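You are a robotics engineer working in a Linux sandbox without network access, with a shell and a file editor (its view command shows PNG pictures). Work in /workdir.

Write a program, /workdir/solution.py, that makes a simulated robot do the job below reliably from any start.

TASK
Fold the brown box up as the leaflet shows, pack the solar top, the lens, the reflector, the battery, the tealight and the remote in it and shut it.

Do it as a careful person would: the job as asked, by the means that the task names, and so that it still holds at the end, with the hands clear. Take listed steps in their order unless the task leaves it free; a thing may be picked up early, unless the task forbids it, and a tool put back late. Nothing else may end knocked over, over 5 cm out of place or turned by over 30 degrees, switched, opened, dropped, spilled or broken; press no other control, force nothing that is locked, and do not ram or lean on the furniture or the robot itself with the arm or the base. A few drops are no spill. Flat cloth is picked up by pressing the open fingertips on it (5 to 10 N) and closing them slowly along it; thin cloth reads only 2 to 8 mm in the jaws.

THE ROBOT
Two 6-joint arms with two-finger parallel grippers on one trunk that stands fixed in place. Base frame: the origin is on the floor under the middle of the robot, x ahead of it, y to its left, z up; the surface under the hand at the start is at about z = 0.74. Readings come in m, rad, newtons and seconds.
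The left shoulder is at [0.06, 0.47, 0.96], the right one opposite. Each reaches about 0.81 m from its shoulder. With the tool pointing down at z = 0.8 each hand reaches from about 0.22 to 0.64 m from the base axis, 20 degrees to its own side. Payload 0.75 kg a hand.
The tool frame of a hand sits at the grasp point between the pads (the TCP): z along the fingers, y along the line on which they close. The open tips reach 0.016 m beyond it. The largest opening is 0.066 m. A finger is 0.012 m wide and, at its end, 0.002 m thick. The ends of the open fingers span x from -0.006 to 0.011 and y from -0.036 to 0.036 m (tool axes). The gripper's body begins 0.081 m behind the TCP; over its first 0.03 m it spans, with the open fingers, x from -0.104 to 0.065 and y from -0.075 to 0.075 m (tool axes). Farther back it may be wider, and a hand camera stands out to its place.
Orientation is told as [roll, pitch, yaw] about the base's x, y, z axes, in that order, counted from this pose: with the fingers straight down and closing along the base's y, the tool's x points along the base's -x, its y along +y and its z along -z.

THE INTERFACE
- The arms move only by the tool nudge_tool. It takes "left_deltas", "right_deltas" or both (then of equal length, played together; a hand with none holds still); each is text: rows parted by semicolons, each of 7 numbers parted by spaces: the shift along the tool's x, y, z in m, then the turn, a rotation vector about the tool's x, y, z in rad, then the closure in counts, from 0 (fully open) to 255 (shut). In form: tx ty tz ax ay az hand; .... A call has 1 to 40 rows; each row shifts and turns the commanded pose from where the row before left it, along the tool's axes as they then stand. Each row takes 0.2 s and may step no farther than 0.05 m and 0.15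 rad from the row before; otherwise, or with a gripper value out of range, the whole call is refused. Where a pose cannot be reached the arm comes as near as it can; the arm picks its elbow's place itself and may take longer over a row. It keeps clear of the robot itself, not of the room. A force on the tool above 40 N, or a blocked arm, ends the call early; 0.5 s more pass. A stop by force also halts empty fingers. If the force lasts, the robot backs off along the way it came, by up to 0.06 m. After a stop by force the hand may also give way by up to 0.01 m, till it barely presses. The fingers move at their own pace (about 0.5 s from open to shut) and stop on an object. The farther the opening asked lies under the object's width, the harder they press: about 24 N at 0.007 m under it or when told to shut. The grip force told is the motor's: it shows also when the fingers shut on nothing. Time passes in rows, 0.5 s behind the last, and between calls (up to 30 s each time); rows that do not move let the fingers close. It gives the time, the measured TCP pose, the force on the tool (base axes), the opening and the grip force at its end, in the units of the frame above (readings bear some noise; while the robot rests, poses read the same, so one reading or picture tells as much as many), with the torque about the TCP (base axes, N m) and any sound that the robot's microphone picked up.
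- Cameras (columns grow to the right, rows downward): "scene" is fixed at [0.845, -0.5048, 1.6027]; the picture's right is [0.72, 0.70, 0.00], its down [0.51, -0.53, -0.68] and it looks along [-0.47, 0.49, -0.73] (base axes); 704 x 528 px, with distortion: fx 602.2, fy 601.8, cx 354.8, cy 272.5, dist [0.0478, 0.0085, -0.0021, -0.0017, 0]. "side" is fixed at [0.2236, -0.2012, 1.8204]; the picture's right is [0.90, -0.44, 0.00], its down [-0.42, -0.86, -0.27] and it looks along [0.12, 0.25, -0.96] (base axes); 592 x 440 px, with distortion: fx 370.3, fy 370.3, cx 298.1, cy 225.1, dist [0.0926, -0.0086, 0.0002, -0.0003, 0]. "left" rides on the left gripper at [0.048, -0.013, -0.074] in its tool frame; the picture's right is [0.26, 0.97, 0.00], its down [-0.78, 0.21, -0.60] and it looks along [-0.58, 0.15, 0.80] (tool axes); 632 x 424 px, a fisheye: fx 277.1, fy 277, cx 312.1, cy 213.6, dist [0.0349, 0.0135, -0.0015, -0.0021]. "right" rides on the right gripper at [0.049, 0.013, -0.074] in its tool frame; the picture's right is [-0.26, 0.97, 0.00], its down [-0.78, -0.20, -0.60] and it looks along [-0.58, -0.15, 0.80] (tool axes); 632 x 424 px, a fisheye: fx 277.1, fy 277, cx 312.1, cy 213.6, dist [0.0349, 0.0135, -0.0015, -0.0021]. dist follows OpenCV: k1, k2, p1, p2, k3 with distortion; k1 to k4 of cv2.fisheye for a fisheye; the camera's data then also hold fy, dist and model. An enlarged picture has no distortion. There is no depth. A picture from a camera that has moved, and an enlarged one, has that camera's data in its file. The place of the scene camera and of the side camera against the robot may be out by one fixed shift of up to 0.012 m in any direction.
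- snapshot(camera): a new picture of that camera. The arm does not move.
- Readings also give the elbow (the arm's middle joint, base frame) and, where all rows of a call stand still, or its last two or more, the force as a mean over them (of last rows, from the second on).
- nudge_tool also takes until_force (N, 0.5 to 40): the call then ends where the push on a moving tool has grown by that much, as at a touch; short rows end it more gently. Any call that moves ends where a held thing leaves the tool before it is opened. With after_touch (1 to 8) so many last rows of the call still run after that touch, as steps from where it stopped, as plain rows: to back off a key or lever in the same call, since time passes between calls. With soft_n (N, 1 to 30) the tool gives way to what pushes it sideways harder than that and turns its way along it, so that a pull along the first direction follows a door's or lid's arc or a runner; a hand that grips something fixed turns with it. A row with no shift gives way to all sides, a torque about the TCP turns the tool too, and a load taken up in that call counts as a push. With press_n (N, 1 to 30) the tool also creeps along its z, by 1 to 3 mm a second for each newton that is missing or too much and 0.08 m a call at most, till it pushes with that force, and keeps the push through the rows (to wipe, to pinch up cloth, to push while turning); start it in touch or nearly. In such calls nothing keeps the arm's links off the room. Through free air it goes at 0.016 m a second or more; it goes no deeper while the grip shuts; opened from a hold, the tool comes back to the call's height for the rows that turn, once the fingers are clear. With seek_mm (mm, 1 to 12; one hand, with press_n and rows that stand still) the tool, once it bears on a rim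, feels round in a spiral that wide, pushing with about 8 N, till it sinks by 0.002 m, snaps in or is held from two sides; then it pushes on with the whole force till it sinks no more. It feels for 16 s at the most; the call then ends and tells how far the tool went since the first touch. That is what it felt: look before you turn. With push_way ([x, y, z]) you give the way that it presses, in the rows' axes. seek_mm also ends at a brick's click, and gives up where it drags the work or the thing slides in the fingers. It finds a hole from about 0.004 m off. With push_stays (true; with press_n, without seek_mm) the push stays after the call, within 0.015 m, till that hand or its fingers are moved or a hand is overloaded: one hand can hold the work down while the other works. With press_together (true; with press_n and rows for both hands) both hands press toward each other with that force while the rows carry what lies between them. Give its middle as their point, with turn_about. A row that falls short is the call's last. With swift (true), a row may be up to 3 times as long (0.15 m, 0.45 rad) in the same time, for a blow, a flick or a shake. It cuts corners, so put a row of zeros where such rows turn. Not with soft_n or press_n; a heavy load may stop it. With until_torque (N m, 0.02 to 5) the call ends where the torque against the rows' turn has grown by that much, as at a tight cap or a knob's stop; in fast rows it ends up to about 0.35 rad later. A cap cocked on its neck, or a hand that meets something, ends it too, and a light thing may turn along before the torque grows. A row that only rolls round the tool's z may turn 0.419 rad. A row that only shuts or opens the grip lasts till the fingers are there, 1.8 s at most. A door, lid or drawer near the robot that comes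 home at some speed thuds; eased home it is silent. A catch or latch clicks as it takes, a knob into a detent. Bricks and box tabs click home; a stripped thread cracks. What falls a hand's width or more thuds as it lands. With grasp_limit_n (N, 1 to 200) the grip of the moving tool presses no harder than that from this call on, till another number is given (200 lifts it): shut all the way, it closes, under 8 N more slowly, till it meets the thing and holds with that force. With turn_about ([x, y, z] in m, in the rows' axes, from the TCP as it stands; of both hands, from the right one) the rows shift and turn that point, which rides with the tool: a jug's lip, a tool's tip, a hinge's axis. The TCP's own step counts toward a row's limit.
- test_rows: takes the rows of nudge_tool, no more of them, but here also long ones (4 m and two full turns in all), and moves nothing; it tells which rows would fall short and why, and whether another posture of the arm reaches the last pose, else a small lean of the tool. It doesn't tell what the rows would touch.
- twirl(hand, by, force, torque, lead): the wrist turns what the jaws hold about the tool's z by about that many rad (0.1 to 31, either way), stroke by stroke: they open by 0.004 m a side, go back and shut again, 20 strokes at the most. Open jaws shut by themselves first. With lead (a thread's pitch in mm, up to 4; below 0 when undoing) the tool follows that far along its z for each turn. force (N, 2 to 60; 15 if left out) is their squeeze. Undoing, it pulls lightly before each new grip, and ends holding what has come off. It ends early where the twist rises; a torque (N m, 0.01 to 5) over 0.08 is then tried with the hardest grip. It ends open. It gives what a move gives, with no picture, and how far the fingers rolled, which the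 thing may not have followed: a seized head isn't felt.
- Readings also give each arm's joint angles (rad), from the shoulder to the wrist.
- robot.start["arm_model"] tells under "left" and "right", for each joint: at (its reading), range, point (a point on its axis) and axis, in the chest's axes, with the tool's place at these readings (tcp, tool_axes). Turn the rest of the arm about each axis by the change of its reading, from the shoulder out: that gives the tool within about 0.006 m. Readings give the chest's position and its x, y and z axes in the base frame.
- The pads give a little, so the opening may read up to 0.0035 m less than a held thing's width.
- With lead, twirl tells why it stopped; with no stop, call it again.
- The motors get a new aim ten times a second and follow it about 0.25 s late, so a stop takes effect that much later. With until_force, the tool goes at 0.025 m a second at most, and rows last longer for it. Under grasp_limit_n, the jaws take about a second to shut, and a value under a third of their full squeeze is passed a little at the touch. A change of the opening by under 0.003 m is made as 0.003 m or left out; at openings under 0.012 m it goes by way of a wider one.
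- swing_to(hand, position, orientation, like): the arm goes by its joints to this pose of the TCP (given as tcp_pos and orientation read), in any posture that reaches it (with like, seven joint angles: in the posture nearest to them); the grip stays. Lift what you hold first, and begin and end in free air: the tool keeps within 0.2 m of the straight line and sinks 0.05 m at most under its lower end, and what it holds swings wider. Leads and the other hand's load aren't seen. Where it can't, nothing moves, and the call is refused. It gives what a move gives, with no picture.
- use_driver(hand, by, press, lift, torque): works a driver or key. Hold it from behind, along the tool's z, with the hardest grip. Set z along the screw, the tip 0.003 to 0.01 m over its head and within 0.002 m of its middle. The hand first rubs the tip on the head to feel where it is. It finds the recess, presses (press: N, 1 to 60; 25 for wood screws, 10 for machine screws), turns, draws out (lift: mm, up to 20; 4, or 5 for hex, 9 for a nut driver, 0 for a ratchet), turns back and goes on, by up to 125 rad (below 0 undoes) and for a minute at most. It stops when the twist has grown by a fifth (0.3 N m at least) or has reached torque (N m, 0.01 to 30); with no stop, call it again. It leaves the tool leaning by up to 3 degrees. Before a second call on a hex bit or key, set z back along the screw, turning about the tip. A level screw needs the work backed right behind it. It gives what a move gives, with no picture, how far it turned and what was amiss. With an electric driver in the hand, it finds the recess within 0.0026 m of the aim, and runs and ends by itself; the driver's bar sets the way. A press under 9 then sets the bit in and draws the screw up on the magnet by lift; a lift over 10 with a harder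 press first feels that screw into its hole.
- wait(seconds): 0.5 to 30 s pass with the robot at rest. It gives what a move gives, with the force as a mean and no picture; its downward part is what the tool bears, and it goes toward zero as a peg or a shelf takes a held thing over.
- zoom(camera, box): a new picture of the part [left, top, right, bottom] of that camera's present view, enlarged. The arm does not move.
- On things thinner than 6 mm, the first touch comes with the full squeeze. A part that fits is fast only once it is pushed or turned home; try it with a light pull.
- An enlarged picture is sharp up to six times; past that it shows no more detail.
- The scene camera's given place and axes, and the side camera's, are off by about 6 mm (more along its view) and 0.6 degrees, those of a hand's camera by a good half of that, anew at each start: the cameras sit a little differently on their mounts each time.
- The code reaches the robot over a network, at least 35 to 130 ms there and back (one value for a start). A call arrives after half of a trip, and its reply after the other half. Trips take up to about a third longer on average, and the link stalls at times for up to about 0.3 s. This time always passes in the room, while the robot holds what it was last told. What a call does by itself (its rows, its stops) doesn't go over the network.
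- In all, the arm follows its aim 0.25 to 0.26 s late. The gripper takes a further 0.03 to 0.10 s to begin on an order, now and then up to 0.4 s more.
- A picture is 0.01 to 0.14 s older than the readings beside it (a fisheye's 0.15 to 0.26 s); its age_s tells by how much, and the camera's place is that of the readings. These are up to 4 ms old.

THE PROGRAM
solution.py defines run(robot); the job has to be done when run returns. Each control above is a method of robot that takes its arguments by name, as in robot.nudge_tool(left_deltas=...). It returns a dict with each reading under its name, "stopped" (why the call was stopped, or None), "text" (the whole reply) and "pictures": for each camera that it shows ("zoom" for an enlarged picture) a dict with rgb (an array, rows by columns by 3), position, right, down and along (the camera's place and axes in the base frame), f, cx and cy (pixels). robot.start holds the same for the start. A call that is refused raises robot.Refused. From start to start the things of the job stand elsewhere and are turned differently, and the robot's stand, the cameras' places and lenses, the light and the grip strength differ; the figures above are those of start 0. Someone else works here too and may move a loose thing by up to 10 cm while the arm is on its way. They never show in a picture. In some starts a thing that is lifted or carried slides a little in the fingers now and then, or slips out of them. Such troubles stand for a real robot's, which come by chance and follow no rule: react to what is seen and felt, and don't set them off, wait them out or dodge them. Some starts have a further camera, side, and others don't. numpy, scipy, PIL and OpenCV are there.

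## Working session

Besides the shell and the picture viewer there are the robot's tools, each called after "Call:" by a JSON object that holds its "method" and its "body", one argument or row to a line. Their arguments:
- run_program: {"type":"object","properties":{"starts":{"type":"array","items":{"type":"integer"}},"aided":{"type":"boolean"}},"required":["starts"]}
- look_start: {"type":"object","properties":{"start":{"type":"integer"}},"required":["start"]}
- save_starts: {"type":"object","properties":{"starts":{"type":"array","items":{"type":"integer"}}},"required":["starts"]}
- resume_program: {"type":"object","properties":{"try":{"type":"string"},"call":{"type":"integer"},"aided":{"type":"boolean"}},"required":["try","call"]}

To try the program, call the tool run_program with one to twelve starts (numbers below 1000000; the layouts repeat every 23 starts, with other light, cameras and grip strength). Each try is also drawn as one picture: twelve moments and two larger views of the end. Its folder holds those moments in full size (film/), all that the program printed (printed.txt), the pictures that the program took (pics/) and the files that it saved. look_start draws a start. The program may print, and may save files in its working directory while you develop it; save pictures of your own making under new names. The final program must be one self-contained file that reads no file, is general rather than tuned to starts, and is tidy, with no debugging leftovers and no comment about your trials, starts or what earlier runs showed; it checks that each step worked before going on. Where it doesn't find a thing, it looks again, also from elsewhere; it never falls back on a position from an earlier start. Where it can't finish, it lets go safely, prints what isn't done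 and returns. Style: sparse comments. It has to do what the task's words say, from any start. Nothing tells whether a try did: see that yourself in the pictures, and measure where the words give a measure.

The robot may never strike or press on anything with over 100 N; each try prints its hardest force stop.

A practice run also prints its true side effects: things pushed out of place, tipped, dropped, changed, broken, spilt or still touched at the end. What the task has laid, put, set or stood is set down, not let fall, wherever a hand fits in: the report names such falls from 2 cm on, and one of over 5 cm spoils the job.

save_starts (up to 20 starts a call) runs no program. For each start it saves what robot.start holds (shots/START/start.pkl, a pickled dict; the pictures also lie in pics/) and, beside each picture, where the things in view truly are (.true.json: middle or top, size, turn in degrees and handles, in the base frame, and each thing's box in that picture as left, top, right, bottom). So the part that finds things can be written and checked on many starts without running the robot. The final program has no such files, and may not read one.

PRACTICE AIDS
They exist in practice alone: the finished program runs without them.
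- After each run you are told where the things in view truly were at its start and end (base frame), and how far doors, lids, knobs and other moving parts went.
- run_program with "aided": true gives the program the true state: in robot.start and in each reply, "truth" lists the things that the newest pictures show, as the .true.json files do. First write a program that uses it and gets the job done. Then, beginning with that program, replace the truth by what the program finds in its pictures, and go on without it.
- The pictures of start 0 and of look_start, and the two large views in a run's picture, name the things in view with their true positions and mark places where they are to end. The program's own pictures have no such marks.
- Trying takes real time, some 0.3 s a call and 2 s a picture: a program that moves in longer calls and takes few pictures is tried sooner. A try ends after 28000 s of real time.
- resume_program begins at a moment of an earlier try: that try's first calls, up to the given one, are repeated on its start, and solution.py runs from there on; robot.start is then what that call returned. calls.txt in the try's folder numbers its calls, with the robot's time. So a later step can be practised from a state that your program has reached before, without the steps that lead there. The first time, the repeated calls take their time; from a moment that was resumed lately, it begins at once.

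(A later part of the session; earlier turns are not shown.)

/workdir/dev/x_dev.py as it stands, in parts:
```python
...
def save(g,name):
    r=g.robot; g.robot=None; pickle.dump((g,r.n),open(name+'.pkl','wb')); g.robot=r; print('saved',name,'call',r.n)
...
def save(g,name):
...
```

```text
truly, at the start (base frame, m): brown box middle [0.476, -0.044, 0.741], turned -173.0 degrees; solar top middle [0.329, 0.22, 0.75], turned -15.0 degrees; brown box inside top [0.476, -0.046, 0.743], turned -173.0 degrees; lens middle [0.376, 0.339, 0.751], turned 28.0 degrees; reflector middle [0.475, 0.254, 0.752], turned -21.0 degrees; battery middle [0.469, 0.335, 0.748], turned -1.0 degrees; tealight middle [0.591, 0.251, 0.753], turned 26.0 degrees; remote middle [0.552, 0.328, 0.748], turned -13.0 degrees; brown box right front ear middle [0.335, 0.073, 0.741], turned to -0.0 degrees (shut 90.0, open 0.0); brown box right side middle [0.35, -0.058, 0.741], turned to 0.0 degrees (shut 90.0, open 0.0); brown box front wall middle [0.461, 0.087, 0.741], turned to -0.0 degrees (shut 90.0, open 0.0); brown box wall top middle [0.458, 0.116, 0.741], turned to -0.0 degrees (shut 90.0, open 0.0); brown box inner wall middle [0.454, 0.144, 0.741], turned to 0.0 degrees (shut 90.0, open 0.0); brown box right back ear middle [0.365, -0.189, 0.741], turned to 0.0 degrees (shut 90.0, open 0.0); brown box back wall middle [0.491, -0.175, 0.741], turned to -0.0 degrees (shut 90.0, open 0.0); brown box left front ear middle [0.587, 0.102, 0.741], turned to -0.0 degrees (shut 90.0, open 0.0)
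truly, at the end (base frame, m): brown box middle [0.405, 0.191, 0.741], turned 177.0 degrees; solar top middle [0.443, 0.128, 0.753], turned -31.0 degrees; brown box inside top [0.405, 0.189, 0.743], turned 177.0 degrees; lens middle [0.362, 0.132, 0.754], turned -4.0 degrees; reflector middle [0.448, 0.184, 0.755], turned -52.0 degrees; battery middle [0.368, 0.196, 0.751], turned -93.0 degrees; tealight middle [0.37, 0.25, 0.756], turned -23.0 degrees; remote middle [0.448, 0.243, 0.751], turned -94.0 degrees; brown box right side middle [0.304, 0.196, 0.767], turned to 90.1 degrees (shut 90.0, open 0.0); brown box right lid wing middle [0.311, 0.192, 0.772], turned to 97.9 degrees (shut 90.0, open 0.0); brown box right front ear middle [0.338, 0.298, 0.767], turned to 89.6 degrees (shut 90.0, open 0.0); brown box wall top middle [0.41, 0.294, 0.793], turned to 88.3 degrees (shut 90.0, open 0.0); brown box lid flap middle [0.409, 0.286, 0.771], turned to 87.1 degrees (shut 90.0, open 0.0); brown box lid middle [0.405, 0.184, 0.792], turned to 92.6 degrees (shut 90.0, open 0.0); brown box inner wall middle [0.41, 0.29, 0.768], turned to 90.9 degrees (shut 90.0, open 0.0); brown box front wall middle [0.41, 0.298, 0.767], turned to 89.4 degrees (shut 90.0, open 0.0)
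truly, parts that move: brown box right front ear turns from 90 (shut) to 0 (open) degrees: -0 at the start, -60.5 to 156.4 on the way, 89.6 at the end; brown box right side turns from 90 (shut) to 0 (open) degrees: 0 at the start, -0.1 to 155.4 on the way, 90.1 at the end; brown box front wall turns from 90 (shut) to 0 (open) degrees: -0 at the start, -0.1 to 90.6 on the way, 89.4 at the end; brown box wall top turns from 90 (shut) to 0 (open) degrees: -0 at the start, -0 to 98.4 on the way, 88.3 at the end; brown box inner wall turns from 90 (shut) to 0 (open) degrees: 0 at the start, 0 to 110.2 on the way, 90.9 at the end; brown box right back ear turns from 90 (shut) to 0 (open) degrees: 0 at the start, -60.4 to 154.1 on the way, 89.5 at the end; brown box back wall turns from 90 (shut) to 0 (open) degrees: -0 at the start, -3.2 to 90.5 on the way, 87.6 at the end; brown box left front ear turns from 90 (shut) to 0 (open) degrees: -0 at the start, -71.8 to 157.7 on the way, 89.6 at the end
The box is folded, packed and shut.

start 123456: the program ran to its end; ended at 1787 s after 822 calls; force stops 0; side effects: none; picture: runs/095_start123456/film.png
truly, at the start (base frame, m): brown box middle [0.478, 0.006, 0.741], turned 165.0 degrees; solar top middle [0.34, 0.224, 0.75], turned -26.0 degrees; brown box inside top [0.478, 0.004, 0.743], turned 165.0 degrees; lens middle [0.344, 0.304, 0.751], turned 9.0 degrees; reflector middle [0.421, 0.277, 0.752], turned 16.0 degrees; battery middle [0.445, 0.345, 0.748], turned 6.0 degrees; tealight middle [0.522, 0.266, 0.753], turned -15.0 degrees; remote middle [0.535, 0.35, 0.748], turned 33.0 degrees; brown box right back ear middle [0.321, -0.087, 0.741], turned to 0.0 degrees (shut 90.0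, open 0.0); brown box right side middle [0.355, 0.04, 0.741], turned to 0.0 degrees (shut 90.0, open 0.0); brown box back wall middle [0.443, -0.122, 0.741], turned to -0.0 degrees (shut 90.0, open 0.0); brown box right front ear middle [0.391, 0.167, 0.741], turned to -0.0 degrees (shut 90.0, open 0.0); brown box right lid wing middle [0.295, -0.216, 0.741], turned to 0.0 degrees (shut 90.0, open 0.0); brown box lid middle [0.409, -0.244, 0.741], turned to 0.0 degrees (shut 90.0, open 0.0); brown box front wall middle [0.513, 0.133, 0.741], turned to -0.0 degrees (shut 90.0, open 0.0); brown box inner wall middle [0.528, 0.189, 0.741], turned to 0.0 degrees (shut 90.0, open 0.0)
truly, at the end (base frame, m): brown box middle [0.415, 0.192, 0.741], turned 177.0 degrees; solar top middle [0.452, 0.129, 0.753], turned -44.0 degrees; brown box inside top [0.415, 0.19, 0.743], turned 177.0 degrees; lens middle [0.372, 0.133, 0.754], turned -24.0 degrees; reflector middle [0.456, 0.181, 0.755], turned -2.0 degrees; battery middle [0.379, 0.196, 0.751], turned -93.0 degrees; tealight middle [0.378, 0.247, 0.756], turned -62.0 degrees; remote middle [0.461, 0.245, 0.751], turned -91.0 degrees; brown box right side middle [0.314, 0.197, 0.767], turned to 90.6 degrees (shut 90.0, open 0.0); brown box right lid wing middle [0.32, 0.193, 0.77], turned to 95.7 degrees (shut 90.0, open 0.0); brown box right front ear middle [0.348, 0.299, 0.767], turned to 89.6 degrees (shut 90.0, open 0.0); brown box wall top middle [0.42, 0.295, 0.793], turned to 87.3 degrees (shut 90.0, open 0.0); brown box lid middle [0.415, 0.185, 0.791], turned to 93.4 degrees (shut 90.0, open 0.0); brown box lid flap middle [0.42, 0.287, 0.768], turned to 86.4 degrees (shut 90.0, open 0.0); brown box inner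 wall middle [0.42, 0.292, 0.768], turned to 91.9 degrees (shut 90.0, open 0.0); brown box front wall middle [0.42, 0.299, 0.767], turned to 89.5 degrees (shut 90.0, open 0.0)
truly, parts that move: brown box right back ear turns from 90 (shut) to 0 (open) degrees: 0 at the start, -68 to 155.9 on the way, 89.5 at the end; brown box right side turns from 90 (shut) to 0 (open) degrees: 0 at the start, -0.1 to 157.8 on the way, 90.6 at the end; brown box back wall turns from 90 (shut) to 0 (open) degrees: -0 at the start, -3.2 to 90.5 on the way, 87.6 at the end; brown box right front ear turns from 90 (shut) to 0 (open) degrees: -0 at the start, -68.1 to 157.5 on the way, 89.6 at the end; brown box right lid wing turns from 90 (shut) to 0 (open) degrees: 0 at the start, 0 to 172 on the way, 95.7 at the end; brown box lid turns from 90 (shut) to 0 (open) degrees: 0 at the start, -5.2 to 93.4 on the way, 93.4 at the end; brown box front wall turns from 90 (shut) to 0 (open) degrees: -0 at the start, -0.1 to 90.6 on the way, 89.5 at the end; brown box inner wall turns from 90 (shut) to 0 (open) degrees: 0 at the start, 0 to 109.2 on the way, 91.9 at the end
The box is folded, packed and shut.

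start 250001: the program ran to its end; ended at 1811 s after 847 calls; force stops 0; side effects: spare battery was dropped, not set down; battery was let fall 6 cm into its place; picture: runs/095_start250001/film.png
truly, at the start (base frame, m): brown box middle [0.416, -0.064, 0.741], turned 174.0 degrees; solar top middle [0.357, 0.218, 0.75], turned -3.0 degrees; brown box inside top [0.415, -0.065, 0.743], turned 174.0 degrees; lens middle [0.341, 0.322, 0.751], turned -23.0 degrees; reflector middle [0.449, 0.211, 0.752], turned -23.0 degrees; battery middle [0.442, 0.337, 0.748], turned 18.0 degrees; tealight middle [0.519, 0.215, 0.753], turned 7.0 degrees; remote middle [0.642, 0.23, 0.748], turned -4.0 degrees; brown box right side middle [0.289, -0.049, 0.741], turned to 0.0 degrees (shut 90.0, open 0.0); brown box right front ear middle [0.304, 0.082, 0.741], turned to -0.0 degrees (shut 90.0, open 0.0); brown box front wall middle [0.43, 0.068, 0.741], turned to -0.0 degrees (shut 90.0, open 0.0); brown box wall top middle [0.434, 0.096, 0.741], turned to -0.0 degrees (shut 90.0, open 0.0); brown box inner wall middle [0.437, 0.125, 0.741], turned to 0.0 degrees (shut 90.0, open 0.0); brown box right back ear middle [0.275, -0.18, 0.741], turned to 0.0 degrees (shut 90.0, open 0.0); brown box back wall middle [0.401, -0.195, 0.741], turned to -0.0 degrees (shut 90.0, open 0.0); brown box left side middle [0.542, -0.078, 0.741], turned to 0.0 degrees (shut 90.0, open 0.0)
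truly, at the end (base frame, m): brown box middle [0.41, 0.202, 0.741], turned 179.0 degrees; solar top middle [0.45, 0.143, 0.753], turned -19.0 degrees; brown box inside top [0.41, 0.2, 0.743], turned 179.0 degrees; lens middle [0.365, 0.143, 0.754], turned -55.0 degrees; reflector middle [0.45, 0.199, 0.755], turned -69.0 degrees; battery middle [0.371, 0.204, 0.751], turned 90.0 degrees; brown box right side middle [0.308, 0.204, 0.767], turned to 90.2 degrees (shut 90.0, open 0.0); brown box right lid wing middle [0.314, 0.2, 0.772], turned to 93.7 degrees (shut 90.0, open 0.0); brown box right front ear middle [0.34, 0.307, 0.767], turned to 89.6 degrees (shut 90.0, open 0.0); brown box wall top middle [0.412, 0.305, 0.793], turned to 87.4 degrees (shut 90.0, open 0.0); brown box lid flap middle [0.412, 0.297, 0.771], turned to 87.1 degrees (shut 90.0, open 0.0); brown box lid middle [0.41, 0.195, 0.792], turned to 92.6 degrees (shut 90.0, open 0.0); brown box inner wall middle [0.412, 0.302, 0.768], turned to 91.8 degrees (shut 90.0, open 0.0); brown box front wall middle [0.412, 0.309, 0.767], turned to 89.4 degrees (shut 90.0, open 0.0); brown box right back ear middle [0.335, 0.1, 0.767], turned to 89.5 degrees (shut 90.0, open 0.0); brown box back wall middle [0.407, 0.094, 0.767], turned to 87.6 degrees (shut 90.0, open 0.0)
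truly, parts that move: brown box right side turns from 90 (shut) to 0 (open) degrees: 0 at the start, -0.1 to 155.9 on the way, 90.2 at the end; brown box right front ear turns from 90 (shut) to 0 (open) degrees: -0 at the start, -62.1 to 157 on the way, 89.6 at the end; brown box front wall turns from 90 (shut) to 0 (open) degrees: -0 at the start, -0.1 to 90.5 on the way, 89.4 at the end; brown box wall top turns from 90 (shut) to 0 (open) degrees: -0 at the start, -0 to 98.2 on the way, 87.4 at the end; brown box inner wall turns from 90 (shut) to 0 (open) degrees: 0 at the start, 0 to 110 on the way, 91.8 at the end; brown box right back ear turns from 90 (shut) to 0 (open) degrees: 0 at the start, -62 to 156 on the way, 89.5 at the end; brown box back wall turns from 90 (shut) to 0 (open) degrees: -0 at the start, -3.2 to 90.5 on the way, 87.6 at the end; brown box left side turns from 90 (shut) to 0 (open) degrees: 0 at the start, 0 to 146.9 on the way, 89.1 at the end
The box is folded, packed and shut.

start 333337: the program ran to its end; ended at 1761 s after 825 calls; force stops 0; side effects: none; picture: runs/095_start333337/film.png
truly, at the start (base frame, m): brown box middle [0.412, -0.072, 0.741], turned -167.0 degrees; solar top middle [0.313, 0.221, 0.75], turned 11.0 degrees; brown box inside top [0.413, -0.074, 0.743], turned -167.0 degrees; lens middle [0.338, 0.363, 0.751], turned 26.0 degrees; reflector middle [0.406, 0.254, 0.752], turned 40.0 degrees; battery middle [0.443, 0.38, 0.748], turned 11.0 degrees; tealight middle [0.555, 0.27, 0.753], turned 35.0 degrees; remote middle [0.528, 0.387, 0.748], turned 20.0 degrees; brown box front wall middle [0.383, 0.057, 0.741], turned to -0.0 degrees (shut 90.0, open 0.0); brown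 box wall top middle [0.377, 0.085, 0.741], turned to -0.0 degrees (shut 90.0, open 0.0); brown box right front ear middle [0.259, 0.029, 0.741], turned to -0.0 degrees (shut 90.0, open 0.0); brown box inner wall middle [0.371, 0.113, 0.741], turned to 0.0 degrees (shut 90.0, open 0.0); brown box right side middle [0.288, -0.1, 0.741], turned to 0.0 degrees (shut 90.0, open 0.0); brown box left front ear middle [0.507, 0.085, 0.741], turned to -0.0 degrees (shut 90.0, open 0.0); brown box left side middle [0.536, -0.044, 0.741], turned to 0.0 degrees (shut 90.0, open 0.0); brown box back wall middle [0.441, -0.201, 0.741], turned to -0.0 degrees (shut 90.0, open 0.0)
truly, at the end (base frame, m): brown box middle [0.404, 0.2, 0.741], turned 177.0 degrees; solar top middle [0.439, 0.137, 0.753], turned -7.0 degrees; brown box inside top [0.404, 0.198, 0.743], turned 177.0 degrees; lens middle [0.363, 0.14, 0.754], turned -20.0 degrees; reflector middle [0.444, 0.189, 0.755], turned -22.0 degrees; battery middle [0.363, 0.201, 0.751], turned -95.0 degrees; tealight middle [0.365, 0.252, 0.756], turned -12.0 degrees; remote middle [0.446, 0.252, 0.751], turned -93.0 degrees; brown box right side middle [0.303, 0.204, 0.767], turned to 90.2 degrees (shut 90.0, open 0.0); brown box right lid wing middle [0.309, 0.2, 0.771], turned to 96.1 degrees (shut 90.0, open 0.0); brown box right front ear middle [0.336, 0.306, 0.767], turned to 89.6 degrees (shut 90.0, open 0.0); brown box wall top middle [0.408, 0.303, 0.792], turned to 90.9 degrees (shut 90.0, open 0.0); brown box lid flap middle [0.408, 0.295, 0.769], turned to 86.7 degrees (shut 90.0, open 0.0); brown box lid middle [0.404, 0.193, 0.791], turned to 93.0 degrees (shut 90.0, open 0.0); brown box inner wall middle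 [0.408, 0.299, 0.767], turned to 88.3 degrees (shut 90.0, open 0.0); brown box front wall middle [0.409, 0.307, 0.767], turned to 89.4 degrees (shut 90.0, open 0.0)
truly, parts that move: brown box front wall turns from 90 (shut) to 0 (open) degrees: -0 at the start, -0.1 to 90.6 on the way, 89.4 at the end; brown box wall top turns from 90 (shut) to 0 (open) degrees: -0 at the start, -0 to 98.5 on the way, 90.9 at the end; brown box right front ear turns from 90 (shut) to 0 (open) degrees: -0 at the start, -75.4 to 159 on the way, 89.6 at the end; brown box inner wall turns from 90 (shut) to 0 (open) degrees: 0 at the start, 0 to 110.4 on the way, 88.3 at the end; brown box right side turns from 90 (shut) to 0 (open) degrees: 0 at the start, -0.1 to 159.9 on the way, 90.2 at the end; brown box left front ear turns from 90 (shut) to 0 (open) degrees: -0 at the start, -72 to 160.8 on the way, 89.6 at the end; brown box left side turns from 90 (shut) to 0 (open) degrees: 0 at the start, 0 to 158.9 on the way, 90.8 at the end; brown box back wall turns from 90 (shut) to 0 (open) degrees: -0 at the start, -3.2 to 90.5 on the way, 87.6 at the end
The box is folded, packed and shut.

start 480123: the program ran to its end; ended at 1868 s after 858 calls; force stops 0; side effects: none; picture: runs/095_start480123/film.png
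truly, at the start (base frame, m): brown box middle [0.412, -0.072, 0.741], turned -167.0 degrees; solar top middle [0.313, 0.221, 0.75], turned 11.0 degrees; brown box inside top [0.413, -0.074, 0.743], turned -167.0 degrees; lens middle [0.338, 0.363, 0.751], turned 26.0 degrees; reflector middle [0.406, 0.254, 0.752], turned 40.0 degrees; battery middle [0.443, 0.38, 0.748], turned 11.0 degrees; tealight middle [0.555, 0.27, 0.753], turned 35.0 degrees; remote middle [0.528, 0.387, 0.748], turned 20.0 degrees; brown box right front ear middle [0.259, 0.029, 0.741], turned to -0.0 degrees (shut 90.0, open 0.0); brown box right side middle [0.288, -0.1, 0.741], turned to 0.0 degrees (shut 90.0, open 0.0); brown box front wall middle [0.383, 0.057, 0.741], turned to -0.0 degrees (shut 90.0, open 0.0); brown box wall top middle [0.377, 0.085, 0.741], turned to -0.0 degrees (shut 90.0, open 0.0); brown box inner wall middle [0.371, 0.113, 0.741], turned to 0.0 degrees (shut 90.0, open 0.0); brown box right back ear middle [0.317, -0.228, 0.741], turned to 0.0 degrees (shut 90.0, open 0.0); brown box left front ear middle [0.507, 0.085, 0.741], turned to -0.0 degrees (shut 90.0, open 0.0); brown box back wall middle [0.441, -0.201, 0.741], turned to -0.0 degrees (shut 90.0, open 0.0)
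truly, at the end (base frame, m): brown box middle [0.408, 0.191, 0.741], turned 178.0 degrees; solar top middle [0.447, 0.133, 0.753], turned -5.0 degrees; brown box inside top [0.408, 0.189, 0.743], turned 178.0 degrees; lens middle [0.366, 0.132, 0.754], turned -21.0 degrees; reflector middle [0.446, 0.186, 0.755], turned -21.0 degrees; battery middle [0.368, 0.194, 0.751], turned -93.0 degrees; tealight middle [0.368, 0.249, 0.756], turned -12.0 degrees; remote middle [0.451, 0.246, 0.751], turned -92.0 degrees; brown box right side middle [0.307, 0.195, 0.767], turned to 90.0 degrees (shut 90.0, open 0.0); brown box right lid wing middle [0.314, 0.191, 0.771], turned to 99.6 degrees (shut 90.0, open 0.0); brown box right front ear middle [0.339, 0.297, 0.767], turned to 89.6 degrees (shut 90.0, open 0.0); brown box wall top middle [0.412, 0.295, 0.792], turned to 91.4 degrees (shut 90.0, open 0.0); brown box lid middle [0.408, 0.184, 0.791], turned to 93.3 degrees (shut 90.0, open 0.0); brown box lid flap middle [0.411, 0.286, 0.768], turned to 86.4 degrees (shut 90.0, open 0.0); brown box inner wall middle [0.412, 0.291, 0.767], turned to 87.8 degrees (shut 90.0, open 0.0); brown box front wall middle [0.412, 0.298, 0.767], turned to 89.4 degrees (shut 90.0, open 0.0)
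truly, parts that move: brown box right front ear turns from 90 (shut) to 0 (open) degrees: -0 at the start, -71 to 156.1 on the way, 89.6 at the end; brown box right side turns from 90 (shut) to 0 (open) degrees: 0 at the start, -0.1 to 158.7 on the way, 90 at the end; brown box front wall turns from 90 (shut) to 0 (open) degrees: -0 at the start, -0.1 to 90.6 on the way, 89.4 at the end; brown box wall top turns from 90 (shut) to 0 (open) degrees: -0 at the start, -0 to 98.5 on the way, 91.4 at the end; brown box inner wall turns from 90 (shut) to 0 (open) degrees: 0 at the start, 0 to 111.5 on the way, 87.8 at the end; brown box right back ear turns from 90 (shut) to 0 (open) degrees: 0 at the start, -71 to 155.9 on the way, 89.5 at the end; brown box left front ear turns from 90 (shut) to 0 (open) degrees: -0 at the start, -72.4 to 160.6 on the way, 89.6 at the end; brown box back wall turns from 90 (shut) to 0 (open) degrees: -0 at the start, -3.2 to 90.5 on the way, 87.6 at the end
The box is folded, packed and shut.

start 612345: the program ran to its end; ended at 1882 s after 880 calls; force stops 1, the hardest at 40 N; side effects: none; picture: runs/095_start612345/film.png
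truly, at the start (base frame, m): brown box middle [0.466, -0.024, 0.741], turned 172.0 degrees; solar top middle [0.293, 0.24, 0.75], turned -34.0 degrees; brown box inside top [0.466, -0.025, 0.743], turned 172.0 degrees; lens middle [0.26, 0.328, 0.751], turned -10.0 degrees; reflector middle [0.415, 0.322, 0.752], turned -10.0 degrees; battery middle [0.406, 0.404, 0.748], turned 17.0 degrees; tealight middle [0.53, 0.291, 0.753], turned 41.0 degrees; remote middle [0.521, 0.371, 0.748], turned -7.0 degrees; brown box right side middle [0.34, -0.006, 0.741], turned to 0.0 degrees (shut 90.0, open 0.0); brown box right front ear middle [0.359, 0.125, 0.741], turned to -0.0 degrees (shut 90.0, open 0.0); brown box right back ear middle [0.322, -0.136, 0.741], turned to 0.0 degrees (shut 90.0, open 0.0); brown box front wall middle [0.485, 0.107, 0.741], turned to -0.0 degrees (shut 90.0, open 0.0); brown box wall top middle [0.489, 0.136, 0.741], turned to -0.0 degrees (shut 90.0, open 0.0); brown box inner wall middle [0.493, 0.164, 0.741], turned to 0.0 degrees (shut 90.0, open 0.0); stock carton middle [0.435, 0.695, 0.765], turned -91.0 degrees; brown box back wall middle [0.448, -0.155, 0.741], turned to -0.0 degrees (shut 90.0, open 0.0)
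truly, at the end (base frame, m): brown box middle [0.405, 0.196, 0.741], turned 179.0 degrees; solar top middle [0.444, 0.137, 0.753], turned -36.0 degrees; brown box inside top [0.405, 0.195, 0.743], turned 179.0 degrees; lens middle [0.362, 0.139, 0.754], turned -71.0 degrees; reflector middle [0.446, 0.189, 0.755], turned -42.0 degrees; battery middle [0.365, 0.197, 0.751], turned -92.0 degrees; tealight middle [0.368, 0.254, 0.756], turned -5.0 degrees; remote middle [0.446, 0.251, 0.751], turned -91.0 degrees; brown box right front ear middle [0.334, 0.301, 0.767], turned to 89.6 degrees (shut 90.0, open 0.0); brown box right lid wing middle [0.309, 0.195, 0.773], turned to 94.7 degrees (shut 90.0, open 0.0); brown box right side middle [0.303, 0.198, 0.767], turned to 89.2 degrees (shut 90.0, open 0.0); brown box wall top middle [0.407, 0.3, 0.793], turned to 86.2 degrees (shut 90.0, open 0.0); brown box lid flap middle [0.407, 0.292, 0.772], turned to 87.4 degrees (shut 90.0, open 0.0); brown box lid middle [0.405, 0.189, 0.793], turned to 92.2 degrees (shut 90.0, open 0.0); brown box inner wall middle [0.407, 0.296, 0.768], turned to 93.0 degrees (shut 90.0, open 0.0); brown box front wall middle [0.407, 0.303, 0.767], turned to 89.4 degrees (shut 90.0, open 0.0)
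truly, parts that move: brown box right side turns from 90 (shut) to 0 (open) degrees: 0 at the start, 0 to 146.9 on the way, 89.2 at the end; brown box right front ear turns from 90 (shut) to 0 (open) degrees: -0 at the start, -28.5 to 151.4 on the way, 89.6 at the end; brown box right back ear turns from 90 (shut) to 0 (open) degrees: 0 at the start, -28.5 to 151.9 on the way, 89.5 at the end; brown box front wall turns from 90 (shut) to 0 (open) degrees: -0 at the start, -0.1 to 90.6 on the way, 89.4 at the end; brown box wall top turns from 90 (shut) to 0 (open) degrees: -0 at the start, -0 to 98.2 on the way, 86.2 at the end; brown box inner wall turns from 90 (shut) to 0 (open) degrees: 0 at the start, 0 to 110.5 on the way, 93 at the end; brown box back wall turns from 90 (shut) to 0 (open) degrees: -0 at the start, -3.1 to 90.5 on the way, 87.5 at the end; brown box lid turns from 90 (shut) to 0 (open) degrees: 0 at the start, -5.5 to 92.2 on the way, 92.2 at the end
The box is folded, packed and shut.

start 777001: the program ran to its end; ended at 1744 s after 825 calls; force stops 0; side effects: none; picture: runs/095_start777001/film.png
truly, at the start (base frame, m): brown box middle [0.478, 0.006, 0.741], turned 165.0 degrees; solar top middle [0.34, 0.224, 0.75], turned -26.0 degrees; brown box inside top [0.478, 0.004, 0.743], turned 165.0 degrees; lens middle [0.344, 0.304, 0.751], turned 9.0 degrees; reflector middle [0.421, 0.277, 0.752], turned 16.0 degrees; battery middle [0.445, 0.345, 0.748], turned 6.0 degrees; tealight middle [0.522, 0.266, 0.753], turned -15.0 degrees; remote middle [0.535, 0.35, 0.748], turned 33.0 degrees; brown box right side middle [0.355, 0.04, 0.741], turned to 0.0 degrees (shut 90.0, open 0.0); brown box right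 back ear middle [0.321, -0.087, 0.741], turned to 0.0 degrees (shut 90.0, open 0.0); brown box right front ear middle [0.391, 0.167, 0.741], turned to -0.0 degrees (shut 90.0, open 0.0); brown box back wall middle [0.443, -0.122, 0.741], turned to -0.0 degrees (shut 90.0, open 0.0); stock carton middle [0.485, 0.695, 0.765], turned -91.0 degrees; brown box right lid wing middle [0.295, -0.216, 0.741], turned to 0.0 degrees (shut 90.0, open 0.0); brown box front wall middle [0.513, 0.133, 0.741], turned to -0.0 degrees (shut 90.0, open 0.0); brown box wall top middle [0.521, 0.161, 0.741], turned to -0.0 degrees (shut 90.0, open 0.0)
truly, at the end (base frame, m): brown box middle [0.417, 0.196, 0.741], turned 178.0 degrees; solar top middle [0.456, 0.132, 0.753], turned -43.0 degrees; brown box inside top [0.417, 0.194, 0.743], turned 178.0 degrees; lens middle [0.375, 0.137, 0.754], turned -22.0 degrees; reflector middle [0.457, 0.187, 0.755], turned 0.0 degrees; battery middle [0.375, 0.195, 0.751], turned -91.0 degrees; tealight middle [0.377, 0.248, 0.756], turned -61.0 degrees; remote middle [0.459, 0.247, 0.751], turned -92.0 degrees; brown box right front ear middle [0.348, 0.301, 0.767], turned to 89.6 degrees (shut 90.0, open 0.0); brown box right side middle [0.316, 0.198, 0.767], turned to 90.0 degrees (shut 90.0, open 0.0); brown box right lid wing middle [0.321, 0.195, 0.772], turned to 94.2 degrees (shut 90.0, open 0.0); brown box wall top middle [0.42, 0.299, 0.793], turned to 86.7 degrees (shut 90.0, open 0.0); brown box lid flap middle [0.42, 0.291, 0.77], turned to 87.0 degrees (shut 90.0, open 0.0); brown box inner wall middle [0.42, 0.295, 0.768], turned to 92.5 degrees (shut 90.0, open 0.0); brown box front wall middle [0.42, 0.302, 0.767], turned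 to 89.4 degrees (shut 90.0, open 0.0); brown box lid middle [0.417, 0.189, 0.792], turned to 92.8 degrees (shut 90.0, open 0.0)
truly, parts that move: brown box right side turns from 90 (shut) to 0 (open) degrees: 0 at the start, -0.1 to 153.2 on the way, 90 at the end; brown box right back ear turns from 90 (shut) to 0 (open) degrees: 0 at the start, -53.2 to 151.9 on the way, 89.5 at the end; brown box right front ear turns from 90 (shut) to 0 (open) degrees: -0 at the start, -53.3 to 156.2 on the way, 89.6 at the end; brown box back wall turns from 90 (shut) to 0 (open) degrees: -0 at the start, -3.1 to 90.5 on the way, 87.6 at the end; brown box right lid wing turns from 90 (shut) to 0 (open) degrees: 0 at the start, 0 to 171 on the way, 94.2 at the end; brown box front wall turns from 90 (shut) to 0 (open) degrees: -0 at the start, -0.1 to 90.5 on the way, 89.4 at the end; brown box wall top turns from 90 (shut) to 0 (open) degrees: -0 at the start, -0 to 98.2 on the way, 86.7 at the end; brown box lid flap turns from 90 (shut) to 0 (open) degrees: 0 at the start, 0 to 104.7 on the way, 87 at the end
The box is folded, packed and shut.

start 850050: the program ran to its end; ended at 1836 s after 836 calls; force stops 0; side effects: none; picture: runs/095_start850050/film.png
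truly, at the start (base frame, m): brown box middle [0.466, -0.024, 0.741], turned 172.0 degrees; solar top middle [0.293, 0.24, 0.75], turned -34.0 degrees; brown box inside top [0.466, -0.025, 0.743], turned 172.0 degrees; lens middle [0.26, 0.328, 0.751], turned -10.0 degrees; reflector middle [0.415, 0.322, 0.752], turned -10.0 degrees; battery middle [0.406, 0.404, 0.748], turned 17.0 degrees; tealight middle [0.53, 0.291, 0.753], turned 41.0 degrees; remote middle [0.521, 0.371, 0.748], turned -7.0 degrees; brown box right side middle [0.34, -0.006, 0.741], turned to 0.0 degrees (shut 90.0, open 0.0); brown box right front ear middle [0.359, 0.125, 0.741], turned to -0.0 degrees (shut 90.0, open 0.0); brown box right back ear middle [0.322, -0.136, 0.741], turned to 0.0 degrees (shut 90.0, open 0.0); brown box front wall middle [0.485, 0.107, 0.741], turned to -0.0 degrees (shut 90.0, open 0.0); brown box wall top middle [0.489, 0.136, 0.741], turned to -0.0 degrees (shut 90.0, open 0.0); brown box back wall middle [0.448, -0.155, 0.741], turned to -0.0 degrees (shut 90.0, open 0.0); brown box inner wall middle [0.493, 0.164, 0.741], turned to 0.0 degrees (shut 90.0, open 0.0); brown box right lid wing middle [0.313, -0.267, 0.741], turned to 0.0 degrees (shut 90.0, open 0.0)
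truly, at the end (base frame, m): brown box middle [0.406, 0.203, 0.741], turned 178.0 degrees; solar top middle [0.443, 0.143, 0.753], turned -37.0 degrees; brown box inside top [0.406, 0.202, 0.743], turned 178.0 degrees; lens middle [0.364, 0.143, 0.754], turned 46.0 degrees; reflector middle [0.446, 0.195, 0.755], turned -44.0 degrees; battery middle [0.368, 0.207, 0.751], turned -91.0 degrees; tealight middle [0.37, 0.256, 0.756], turned -6.0 degrees; remote middle [0.448, 0.257, 0.751], turned -92.0 degrees; brown box right lid wing middle [0.31, 0.203, 0.773], turned to 91.8 degrees (shut 90.0, open 0.0); brown box right front ear middle [0.337, 0.309, 0.767], turned to 89.6 degrees (shut 90.0, open 0.0); brown box right side middle [0.305, 0.207, 0.767], turned to 89.9 degrees (shut 90.0, open 0.0); brown box wall top middle [0.409, 0.307, 0.793], turned to 87.9 degrees (shut 90.0, open 0.0); brown box lid flap middle [0.409, 0.299, 0.773], turned to 87.5 degrees (shut 90.0, open 0.0); brown box lid middle [0.406, 0.196, 0.793], turned to 92.1 degrees (shut 90.0, open 0.0); brown box inner wall middle [0.409, 0.303, 0.768], turned to 91.3 degrees (shut 90.0, open 0.0); brown box front wall middle [0.41, 0.31, 0.767], turned to 89.4 degrees (shut 90.0, open 0.0)
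truly, parts that move: brown box right side turns from 90 (shut) to 0 (open) degrees: 0 at the start, 0 to 153.6 on the way, 89.9 at the end; brown box right front ear turns from 90 (shut) to 0 (open) degrees: -0 at the start, -55.2 to 154.5 on the way, 89.6 at the end; brown box right back ear turns from 90 (shut) to 0 (open) degrees: 0 at the start, -55.2 to 155.9 on the way, 89.5 at the end; brown box front wall turns from 90 (shut) to 0 (open) degrees: -0 at the start, -0.1 to 90.5 on the way, 89.4 at the end; brown box wall top turns from 90 (shut) to 0 (open) degrees: -0 at the start, -0 to 98.4 on the way, 87.9 at the end; brown box back wall turns from 90 (shut) to 0 (open) degrees: -0 at the start, -3.1 to 90.5 on the way, 87.5 at the end; brown box inner wall turns from 90 (shut) to 0 (open) degrees: 0 at the start, 0 to 110.1 on the way, 91.3 at the end; brown box right lid wing turns from 90 (shut) to 0 (open) degrees: 0 at the start, 0 to 171.2 on the way, 91.8 at the end
The box is folded, packed and shut.

start 999983: the program ran to its end; ended at 1739 s after 816 calls; force stops 0; side effects: none; picture: runs/095_start999983/film.png
truly, at the start (base frame, m): brown box middle [0.426, -0.06, 0.741], turned -170.0 degrees; solar top middle [0.374, 0.211, 0.75], turned 6.0 degrees; brown box inside top [0.426, -0.061, 0.743], turned -170.0 degrees; lens middle [0.293, 0.24, 0.751], turned 7.0 degrees; reflector middle [0.479, 0.223, 0.752], turned -28.0 degrees; battery middle [0.452, 0.295, 0.748], turned 18.0 degrees; tealight middle [0.547, 0.243, 0.753], turned -6.0 degrees; remote middle [0.644, 0.225, 0.748], turned 11.0 degrees; brown box right side middle [0.301, -0.082, 0.741], turned to 0.0 degrees (shut 90.0, open 0.0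); brown box right front ear middle [0.277, 0.048, 0.741], turned to -0.0 degrees (shut 90.0, open 0.0); brown box front wall middle [0.402, 0.071, 0.741], turned to -0.0 degrees (shut 90.0, open 0.0); brown box wall top middle [0.397, 0.099, 0.741], turned to -0.0 degrees (shut 90.0, open 0.0); brown box right back ear middle [0.325, -0.212, 0.741], turned to 0.0 degrees (shut 90.0, open 0.0); brown box inner wall middle [0.392, 0.127, 0.741], turned to 0.0 degrees (shut 90.0, open 0.0); stock carton middle [0.485, 0.645, 0.765], turned -91.0 degrees; brown box back wall middle [0.45, -0.19, 0.741], turned to -0.0 degrees (shut 90.0, open 0.0)
truly, at the end (base frame, m): brown box middle [0.408, 0.195, 0.741], turned -180.0 degrees; solar top middle [0.446, 0.135, 0.753], turned -8.0 degrees; brown box inside top [0.408, 0.193, 0.743], turned -180.0 degrees; lens middle [0.37, 0.134, 0.754], turned -7.0 degrees; reflector middle [0.447, 0.19, 0.755], turned -42.0 degrees; battery middle [0.368, 0.195, 0.751], turned 88.0 degrees; tealight middle [0.37, 0.252, 0.756], turned -50.0 degrees; remote middle [0.449, 0.252, 0.751], turned -90.0 degrees; brown box right front ear middle [0.335, 0.298, 0.767], turned to 89.6 degrees (shut 90.0, open 0.0); brown box right side middle [0.307, 0.194, 0.767], turned to 90.3 degrees (shut 90.0, open 0.0); brown box right lid wing middle [0.313, 0.191, 0.772], turned to 96.1 degrees (shut 90.0, open 0.0); brown box wall top middle [0.407, 0.298, 0.793], turned to 87.7 degrees (shut 90.0, open 0.0); brown box lid flap middle [0.408, 0.29, 0.77], turned to 87.0 degrees (shut 90.0, open 0.0); brown box inner wall middle [0.408, 0.294, 0.768], turned to 91.5 degrees (shut 90.0, open 0.0); brown box front wall middle [0.407, 0.302,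 0.767], turned to 89.4 degrees (shut 90.0, open 0.0); brown box lid middle [0.408, 0.188, 0.792], turned to 92.7 degrees (shut 90.0, open 0.0)
truly, parts that move: brown box right side turns from 90 (shut) to 0 (open) degrees: 0 at the start, -0.1 to 157.5 on the way, 90.3 at the end; brown box right front ear turns from 90 (shut) to 0 (open) degrees: -0 at the start, -67.6 to 158.3 on the way, 89.6 at the end; brown box front wall turns from 90 (shut) to 0 (open) degrees: -0 at the start, -0.1 to 90.6 on the way, 89.4 at the end; brown box wall top turns from 90 (shut) to 0 (open) degrees: -0 at the start, -0 to 98.5 on the way, 87.7 at the end; brown box right back ear turns from 90 (shut) to 0 (open) degrees: 0 at the start, -67.5 to 156.2 on the way, 89.5 at the end; brown box inner wall turns from 90 (shut) to 0 (open) degrees: 0 at the start, 0 to 110.3 on the way, 91.5 at the end; brown box back wall turns from 90 (shut) to 0 (open) degrees: -0 at the start, -3.3 to 90.5 on the way, 87.6 at the end; brown box right lid wing turns from 90 (shut) to 0 (open) degrees: 0 at the start, 0 to 172 on the way, 96.1 at the end
The box is folded, packed and shut.
```

```bash
cd /workdir
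ls runs/095_start250001/pics | grep -v json | tr '\n' ' '; echo; sed -n 485,600p runs/095_start250001/calls.txt | awk '{printf "%s %s %s | ", $1,$2,substr($4,1,5)}'; echo; sed -n 1150,1232p solution.py
```

```text
000_left.png 000_right.png 000_scene.png 000_side.png 009_left.png 013_left.png 017_left.png 020_left.png 024_left.png 028_left.png 032_left.png 035_left.png 041_right.png 045_right.png 049_right.png 053_right.png 057_right.png 061_right.png 065_right.png 068_right.png 074_left.png 075_right.png 089_left.png 090_right.png 125_left.png 126_right.png 136_left.png 137_right.png 169_left.png 170_right.png 181_left.png 182_right.png 229_left.png 230_right.png 240_left.png 241_right.png 282_left.png 283_right.png 294_left.png 295_right.png 339_left.png 340_right.png 390_left.png 391_right.png 401_left.png 402_right.png 429_left.png 430_right.png 477_left.png 478_right.png 487_left.png 488_right.png 499_left.png 500_right.png 503_left.png 507_left.png 513_left.png 526_left.png 531_left.png 541_left.png 546_left.png 552_left.png 557_left.png 569_left.png 579_left.png 583_left.png 586_left.png 589_left.png 593_left.png 599_left.png 610_left.png 616_left.png 625_left.png 630_left.png 641_left.png 642_right.png 654_left.png 655_right.png 682_left.png 683_right.png 724_left.png 725_right.png 754_left.png 755_right.png 799_left.png 800_right.png 839_left.png 840_right.png 862_left.png 863_right.png 866_left.png 867_right.png 907_left.png 908_right.png 911_left.png 912_right.png 
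485 1046.3 nudge | 486 1047.5 wait | 487 1047.6 snaps | 488 1056.4 nudge | 489 1057.9 nudge | 490 1059.1 wait | 491 1059.2 snaps | 492 1065.5 nudge | 493 1066.7 nudge | 494 1067.5 nudge | 495 1068.3 nudge | 496 1069.5 wait | 497 1069.6 snaps | 498 1071.2 nudge | 499 1072.6 nudge | 500 1076.0 nudge | 501 1077.2 wait | 502 1077.3 snaps | 503 1078.7 nudge | 504 1079.6 nudge | 505 1080.4 nudge | 506 1081.2 nudge | 507 1082.0 nudge | 508 1083.6 nudge | 509 1086.0 nudge | 510 1093.1 nudge | 511 1094.3 nudge | 512 1095.2 nudge | 513 1096.4 wait | 514 1096.5 snaps | 515 1098.2 nudge | 516 1099.0 nudge | 517 1099.8 nudge | 518 1101.2 nudge | 519 1106.8 nudge | 520 1113.8 nudge | 521 1114.6 swing | 522 1115.8 wait | 523 1115.9 snaps | 524 1132.5 nudge | 525 1133.9 nudge | 526 1135.1 wait | 527 1135.2 snaps | 528 1142.0 nudge | 529 1143.2 wait | 530 1143.2 snaps | 531 1151.8 nudge | 532 1153.0 wait | 533 1153.1 snaps | 534 1164.2 nudge | 535 1165.5 nudge | 536 1166.7 wait | 537 1166.8 snaps | 538 1168.5 nudge | 539 1170.0 nudge | 540 1171.8 nudge | 541 1173.0 wait | 542 1173.1 snaps | 543 1174.3 nudge | 544 1175.2 nudge | 545 1176.9 nudge | 546 1179.3 nudge | 547 1182.8 nudge | 548 1184.0 nudge | 549 1184.8 nudge | 550 1185.7 nudge | 551 1186.5 nudge | 552 1187.7 wait | 553 1187.8 snaps | 554 1189.3 nudge | 555 1190.2 nudge | 556 1191.6 nudge | 557 1195.4 nudge | 558 1196.6 wait | 559 1196.7 snaps | 560 1198.0 nudge | 561 1199.6 nudge | 562 1202.0 nudge | 563 1208.8 nudge | 564 1210.0 nudge | 565 1210.9 nudge | 566 1211.7 nudge | 567 1213.0 wait | 568 1213.0 snaps | 569 1214.7 nudge | 570 1216.1 nudge | 571 1221.2 nudge | 572 1222.3 wait | 573 1222.5 snaps | 574 1223.7 nudge | 575 1224.5 nudge | 576 1225.3 nudge | 577 1226.1 nudge | 578 1227.7 nudge | 579 1230.1 nudge | 580 1235.3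 nudge | 581 1236.2 swing | 582 1237.3 wait | 583 1237.5 snaps | 584 1237.6 snaps | 585 1242.7 nudge | 586 1244.3 nudge | 587 1245.1 nudge | 588 1245.9 nudge | 589 1246.7 nudge | 590 1247.5 nudge | 591 1248.9 nudge | 592 1253.7 nudge | 593 1255.5 nudge | 594 1260.5 nudge | 595 1261.7 wait | 596 1261.8 snaps | 597 1262.0 snaps | 598 1270.4 nudge | 599 1272.2 nudge | 600 1277.2 nudge | 
        image, mask = np.full((len(s), len(s), 3), ground, np.float32), np.zeros((len(s), len(s)), np.float32)
        for z in np.linspace(0, self.height, 6):
            level = eye[:2] + (xy - eye[:2]) * (eye[2] - z) / (eye[2] - self.height)
            image[self.covers(level, 0, self.length, self.width)] = self.side
            mask[self.covers(level, 0, self.length + .011, self.width + .011)] = 1
        for *shape, look in self.patches:
            image[self.covers(xy, *shape)] = look
        return cv2.GaussianBlur(image * LOOK_WEIGHTS, (0, 0), .0007 / pixel), mask / mask.sum()


LOOK_WEIGHTS, CARD_LOOK = np.float32([1, 3, 3]), (-.25, .45, .04)
ITEMS = {'solar top': Item((.052, .052, .019), (.04, -.062), (-1.5, 0, 0), (-.85, 0, 0), (0, .035, .035, (-.8, -.28, -.13))),
         'lens': Item((.051, .051, .019), (-.04, -.062), (-.25, 1.5, .33), (-.1, 1.5, .33)),
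         'reflector': Item((.044, .044, .024), (.04, -.006), (-1.2, 0, 0), (-.8, 0, 0), (0, .0405, .0405, (.35, .04, 0))),
         'battery': Item((.052, .034, .016), (-.04, -.002), (-.55, -.05, .55), (-.3, -.08, .55), (0, .041, .023, (.45, .05, 0))),
         'tealight': Item((.038, .038, .017), (-.04, .052), (.05, .25, .04), (.45, .19, .03), (0, .006, .006, (.1, .6, .14))),
         'remote': Item((.058, .034, .015), (.04, .053), (0, .04, 0), (.5, .04, 0), (-.016, .01, .01, (-.1, .9, -.4)),
                        (0, .01, .01, (-.3, 0, 0)), (.016, .01, .01, (-.3, -.1, .45)))}


def match_item(view, item, near, reach, pixel=.001, ground=(0, 0, 0)):
    """The best likeness (up to 1) of the item within reach of a place, and its frame there."""
    looks = np.float32(np.log(view.colour) @ [[1 / 3, 1, -.5], [1 / 3, 0, 1], [1 / 3, -1, -.5]]) * LOOK_WEIGHTS
    count = int(reach / pixel) + int(.056 / pixel)
    s = np.arange(-count, count + 1) * pixel
    plane = np.stack(np.meshgrid(s, s, item.height), -1)[:, :, 0]

    def mean(image, weights):
        return cv2.matchTemplate(np.ascontiguousarray(image), weights, cv2.TM_CCORR)

    def match(degrees):
        P = near @ turn(Z, degrees)
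        seen = cv2.remap(looks, np.float32(view.project(apply(P, plane))), None, cv2.INTER_LINEAR, borderValue=(-3, 0, 0))
        image, mask = item.render(apply(inv(P), view.T[:3, 3]), pixel, ground)
        level, levels = np.tensordot(mask, image, 2), np.dstack([mean(seen[..., k], mask) for k in range(3)])
        image, off = np.float32(image - level), levels - level
        off[..., 0] = np.minimum(off[..., 0] + .8, 0)
        spread = mean((seen ** 2).sum(2), mask) - (levels ** 2).sum(2) + np.tensordot(mask, image ** 2, 2).sum()
        _, best, _, place = cv2.minMaxLoc(2 * mean(seen, image * mask[..., None]) / (spread + (off ** 2).sum(2)))
        return best, degrees, P @ shift(np.subtract(place, int(reach / pixel)) * pixel, 0)

    found = max(map(match, range(0, 360, 20) if item.length > item.width else [0]))
    if item.length > item.width:
        found = max([found, *(match(found[1] + degrees) for degrees in (-8, -4, 4, 8))])
    return found[0], found[2]


def hand_points(gap):
    """Points on the outside of the fingers, the rail and the cameras, in the tool's frame."""
    fingers = [(x, side * (gap / 2 + y), .016 - .065 * t) for t in np.linspace(0, 1, 8) for side in (-1, 1)
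               for x in (.001 - .028 * t, .006, .011 + .018 * t) for y in (.008 * t, .002 + .025 * t)]
    return np.vstack([fingers, HAND_BODY])


def clearance(points, obstacles):
    """The least distance of the points from (frame, length, width, height) blocks, which are round where as long as wide."""
    least = 1
    for P, length, width, height in obstacles:
        x, y, z = apply(inv(P), points).T
        aside = np.hypot(x, y) - length / 2 if length == width else np.maximum(abs(x) - length / 2, abs(y) - width / 2)
        least = min(least, np.maximum(aside, z - height).min())
    return least


def tray_walls(B):
    return [(B @ shift(x, y, 0), length, width, .054) for x, y, length, width in
            ((.1015, 0, .006, .213), (-.1015, 0, .006, .213), (0, .103, .203, .01), (0, -.103, .203, .006))]


def plan_grasp(arm, item, P, Q, obstacles):
    """The poses that take the item at P and set it down at Q (frames under the item, x along it)."""
    points, found = hand_points(item.opening), []
    for lean in 15, 5, 22, 30, 38:
        held = tool_at(rot(Y, lean) @ rot(Z, 180) @ DOWN, [0, 0, .0075])
        for spin in range(0, 360, 180 if item.length > item.width else 15):
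            take, put = P @ turn(Z, spin) @ held, Q @ held
            joints = [arm.solve(shift(0, 0, z) @ T) for T in (take, put) for z in (-.01, .08)]
            if all(q is not None and q[1] < 1.1 for q in joints):
                x, _, z = (apply(take, points) - P[:3, 3]).T
                tight = sum(max(.006 - clearance(apply(T, points), obstacles), 0) for T in (take, put))
                overhang = max((x - .5 * z).max() - .02, 0) * (P[0, 3] > .5)
                twist = np.abs(joints[0] - joints[2])[3:].max() + np.abs(joints[0] - arm.aim)[3:].max()
                found.append((abs(lean - 15) + 6 * twist + 3000 * tight + 1000 * overhang, take, put))
```

```bash
cd /workdir; cp -r dev bak/dev_2050 2>/dev/null; python3 - <<'E'
import glob
from PIL import Image, ImageDraw
names=['569','579','583','586','589','593','599','610','641']
S=Image.new('RGB',(480*3,322*3))
for i,n in enumerate(names):
    f=f'runs/095_start250001/pics/{n}_left.png'
    im=Image.open(f).convert('RGB').resize((480,322),Image.LANCZOS); ImageDraw.Draw(im).text((3,3),n,fill=(255,255,0))
    S.paste(im,((i%3)*480,(i//3)*322))
S.save('/tmp/w250.png')
E
grep -l -i -E "dropped|let fall" runs/*/printed.txt 2>/dev/null | head; grep -n "def fills" -A4 solution.py
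```

```text
1138:    def fills(self, gap):
1139-        return abs(gap - self.width + .002) < .006
1140-
1141-    @staticmethod
1142-    def covers(xy, along, length, width):
```

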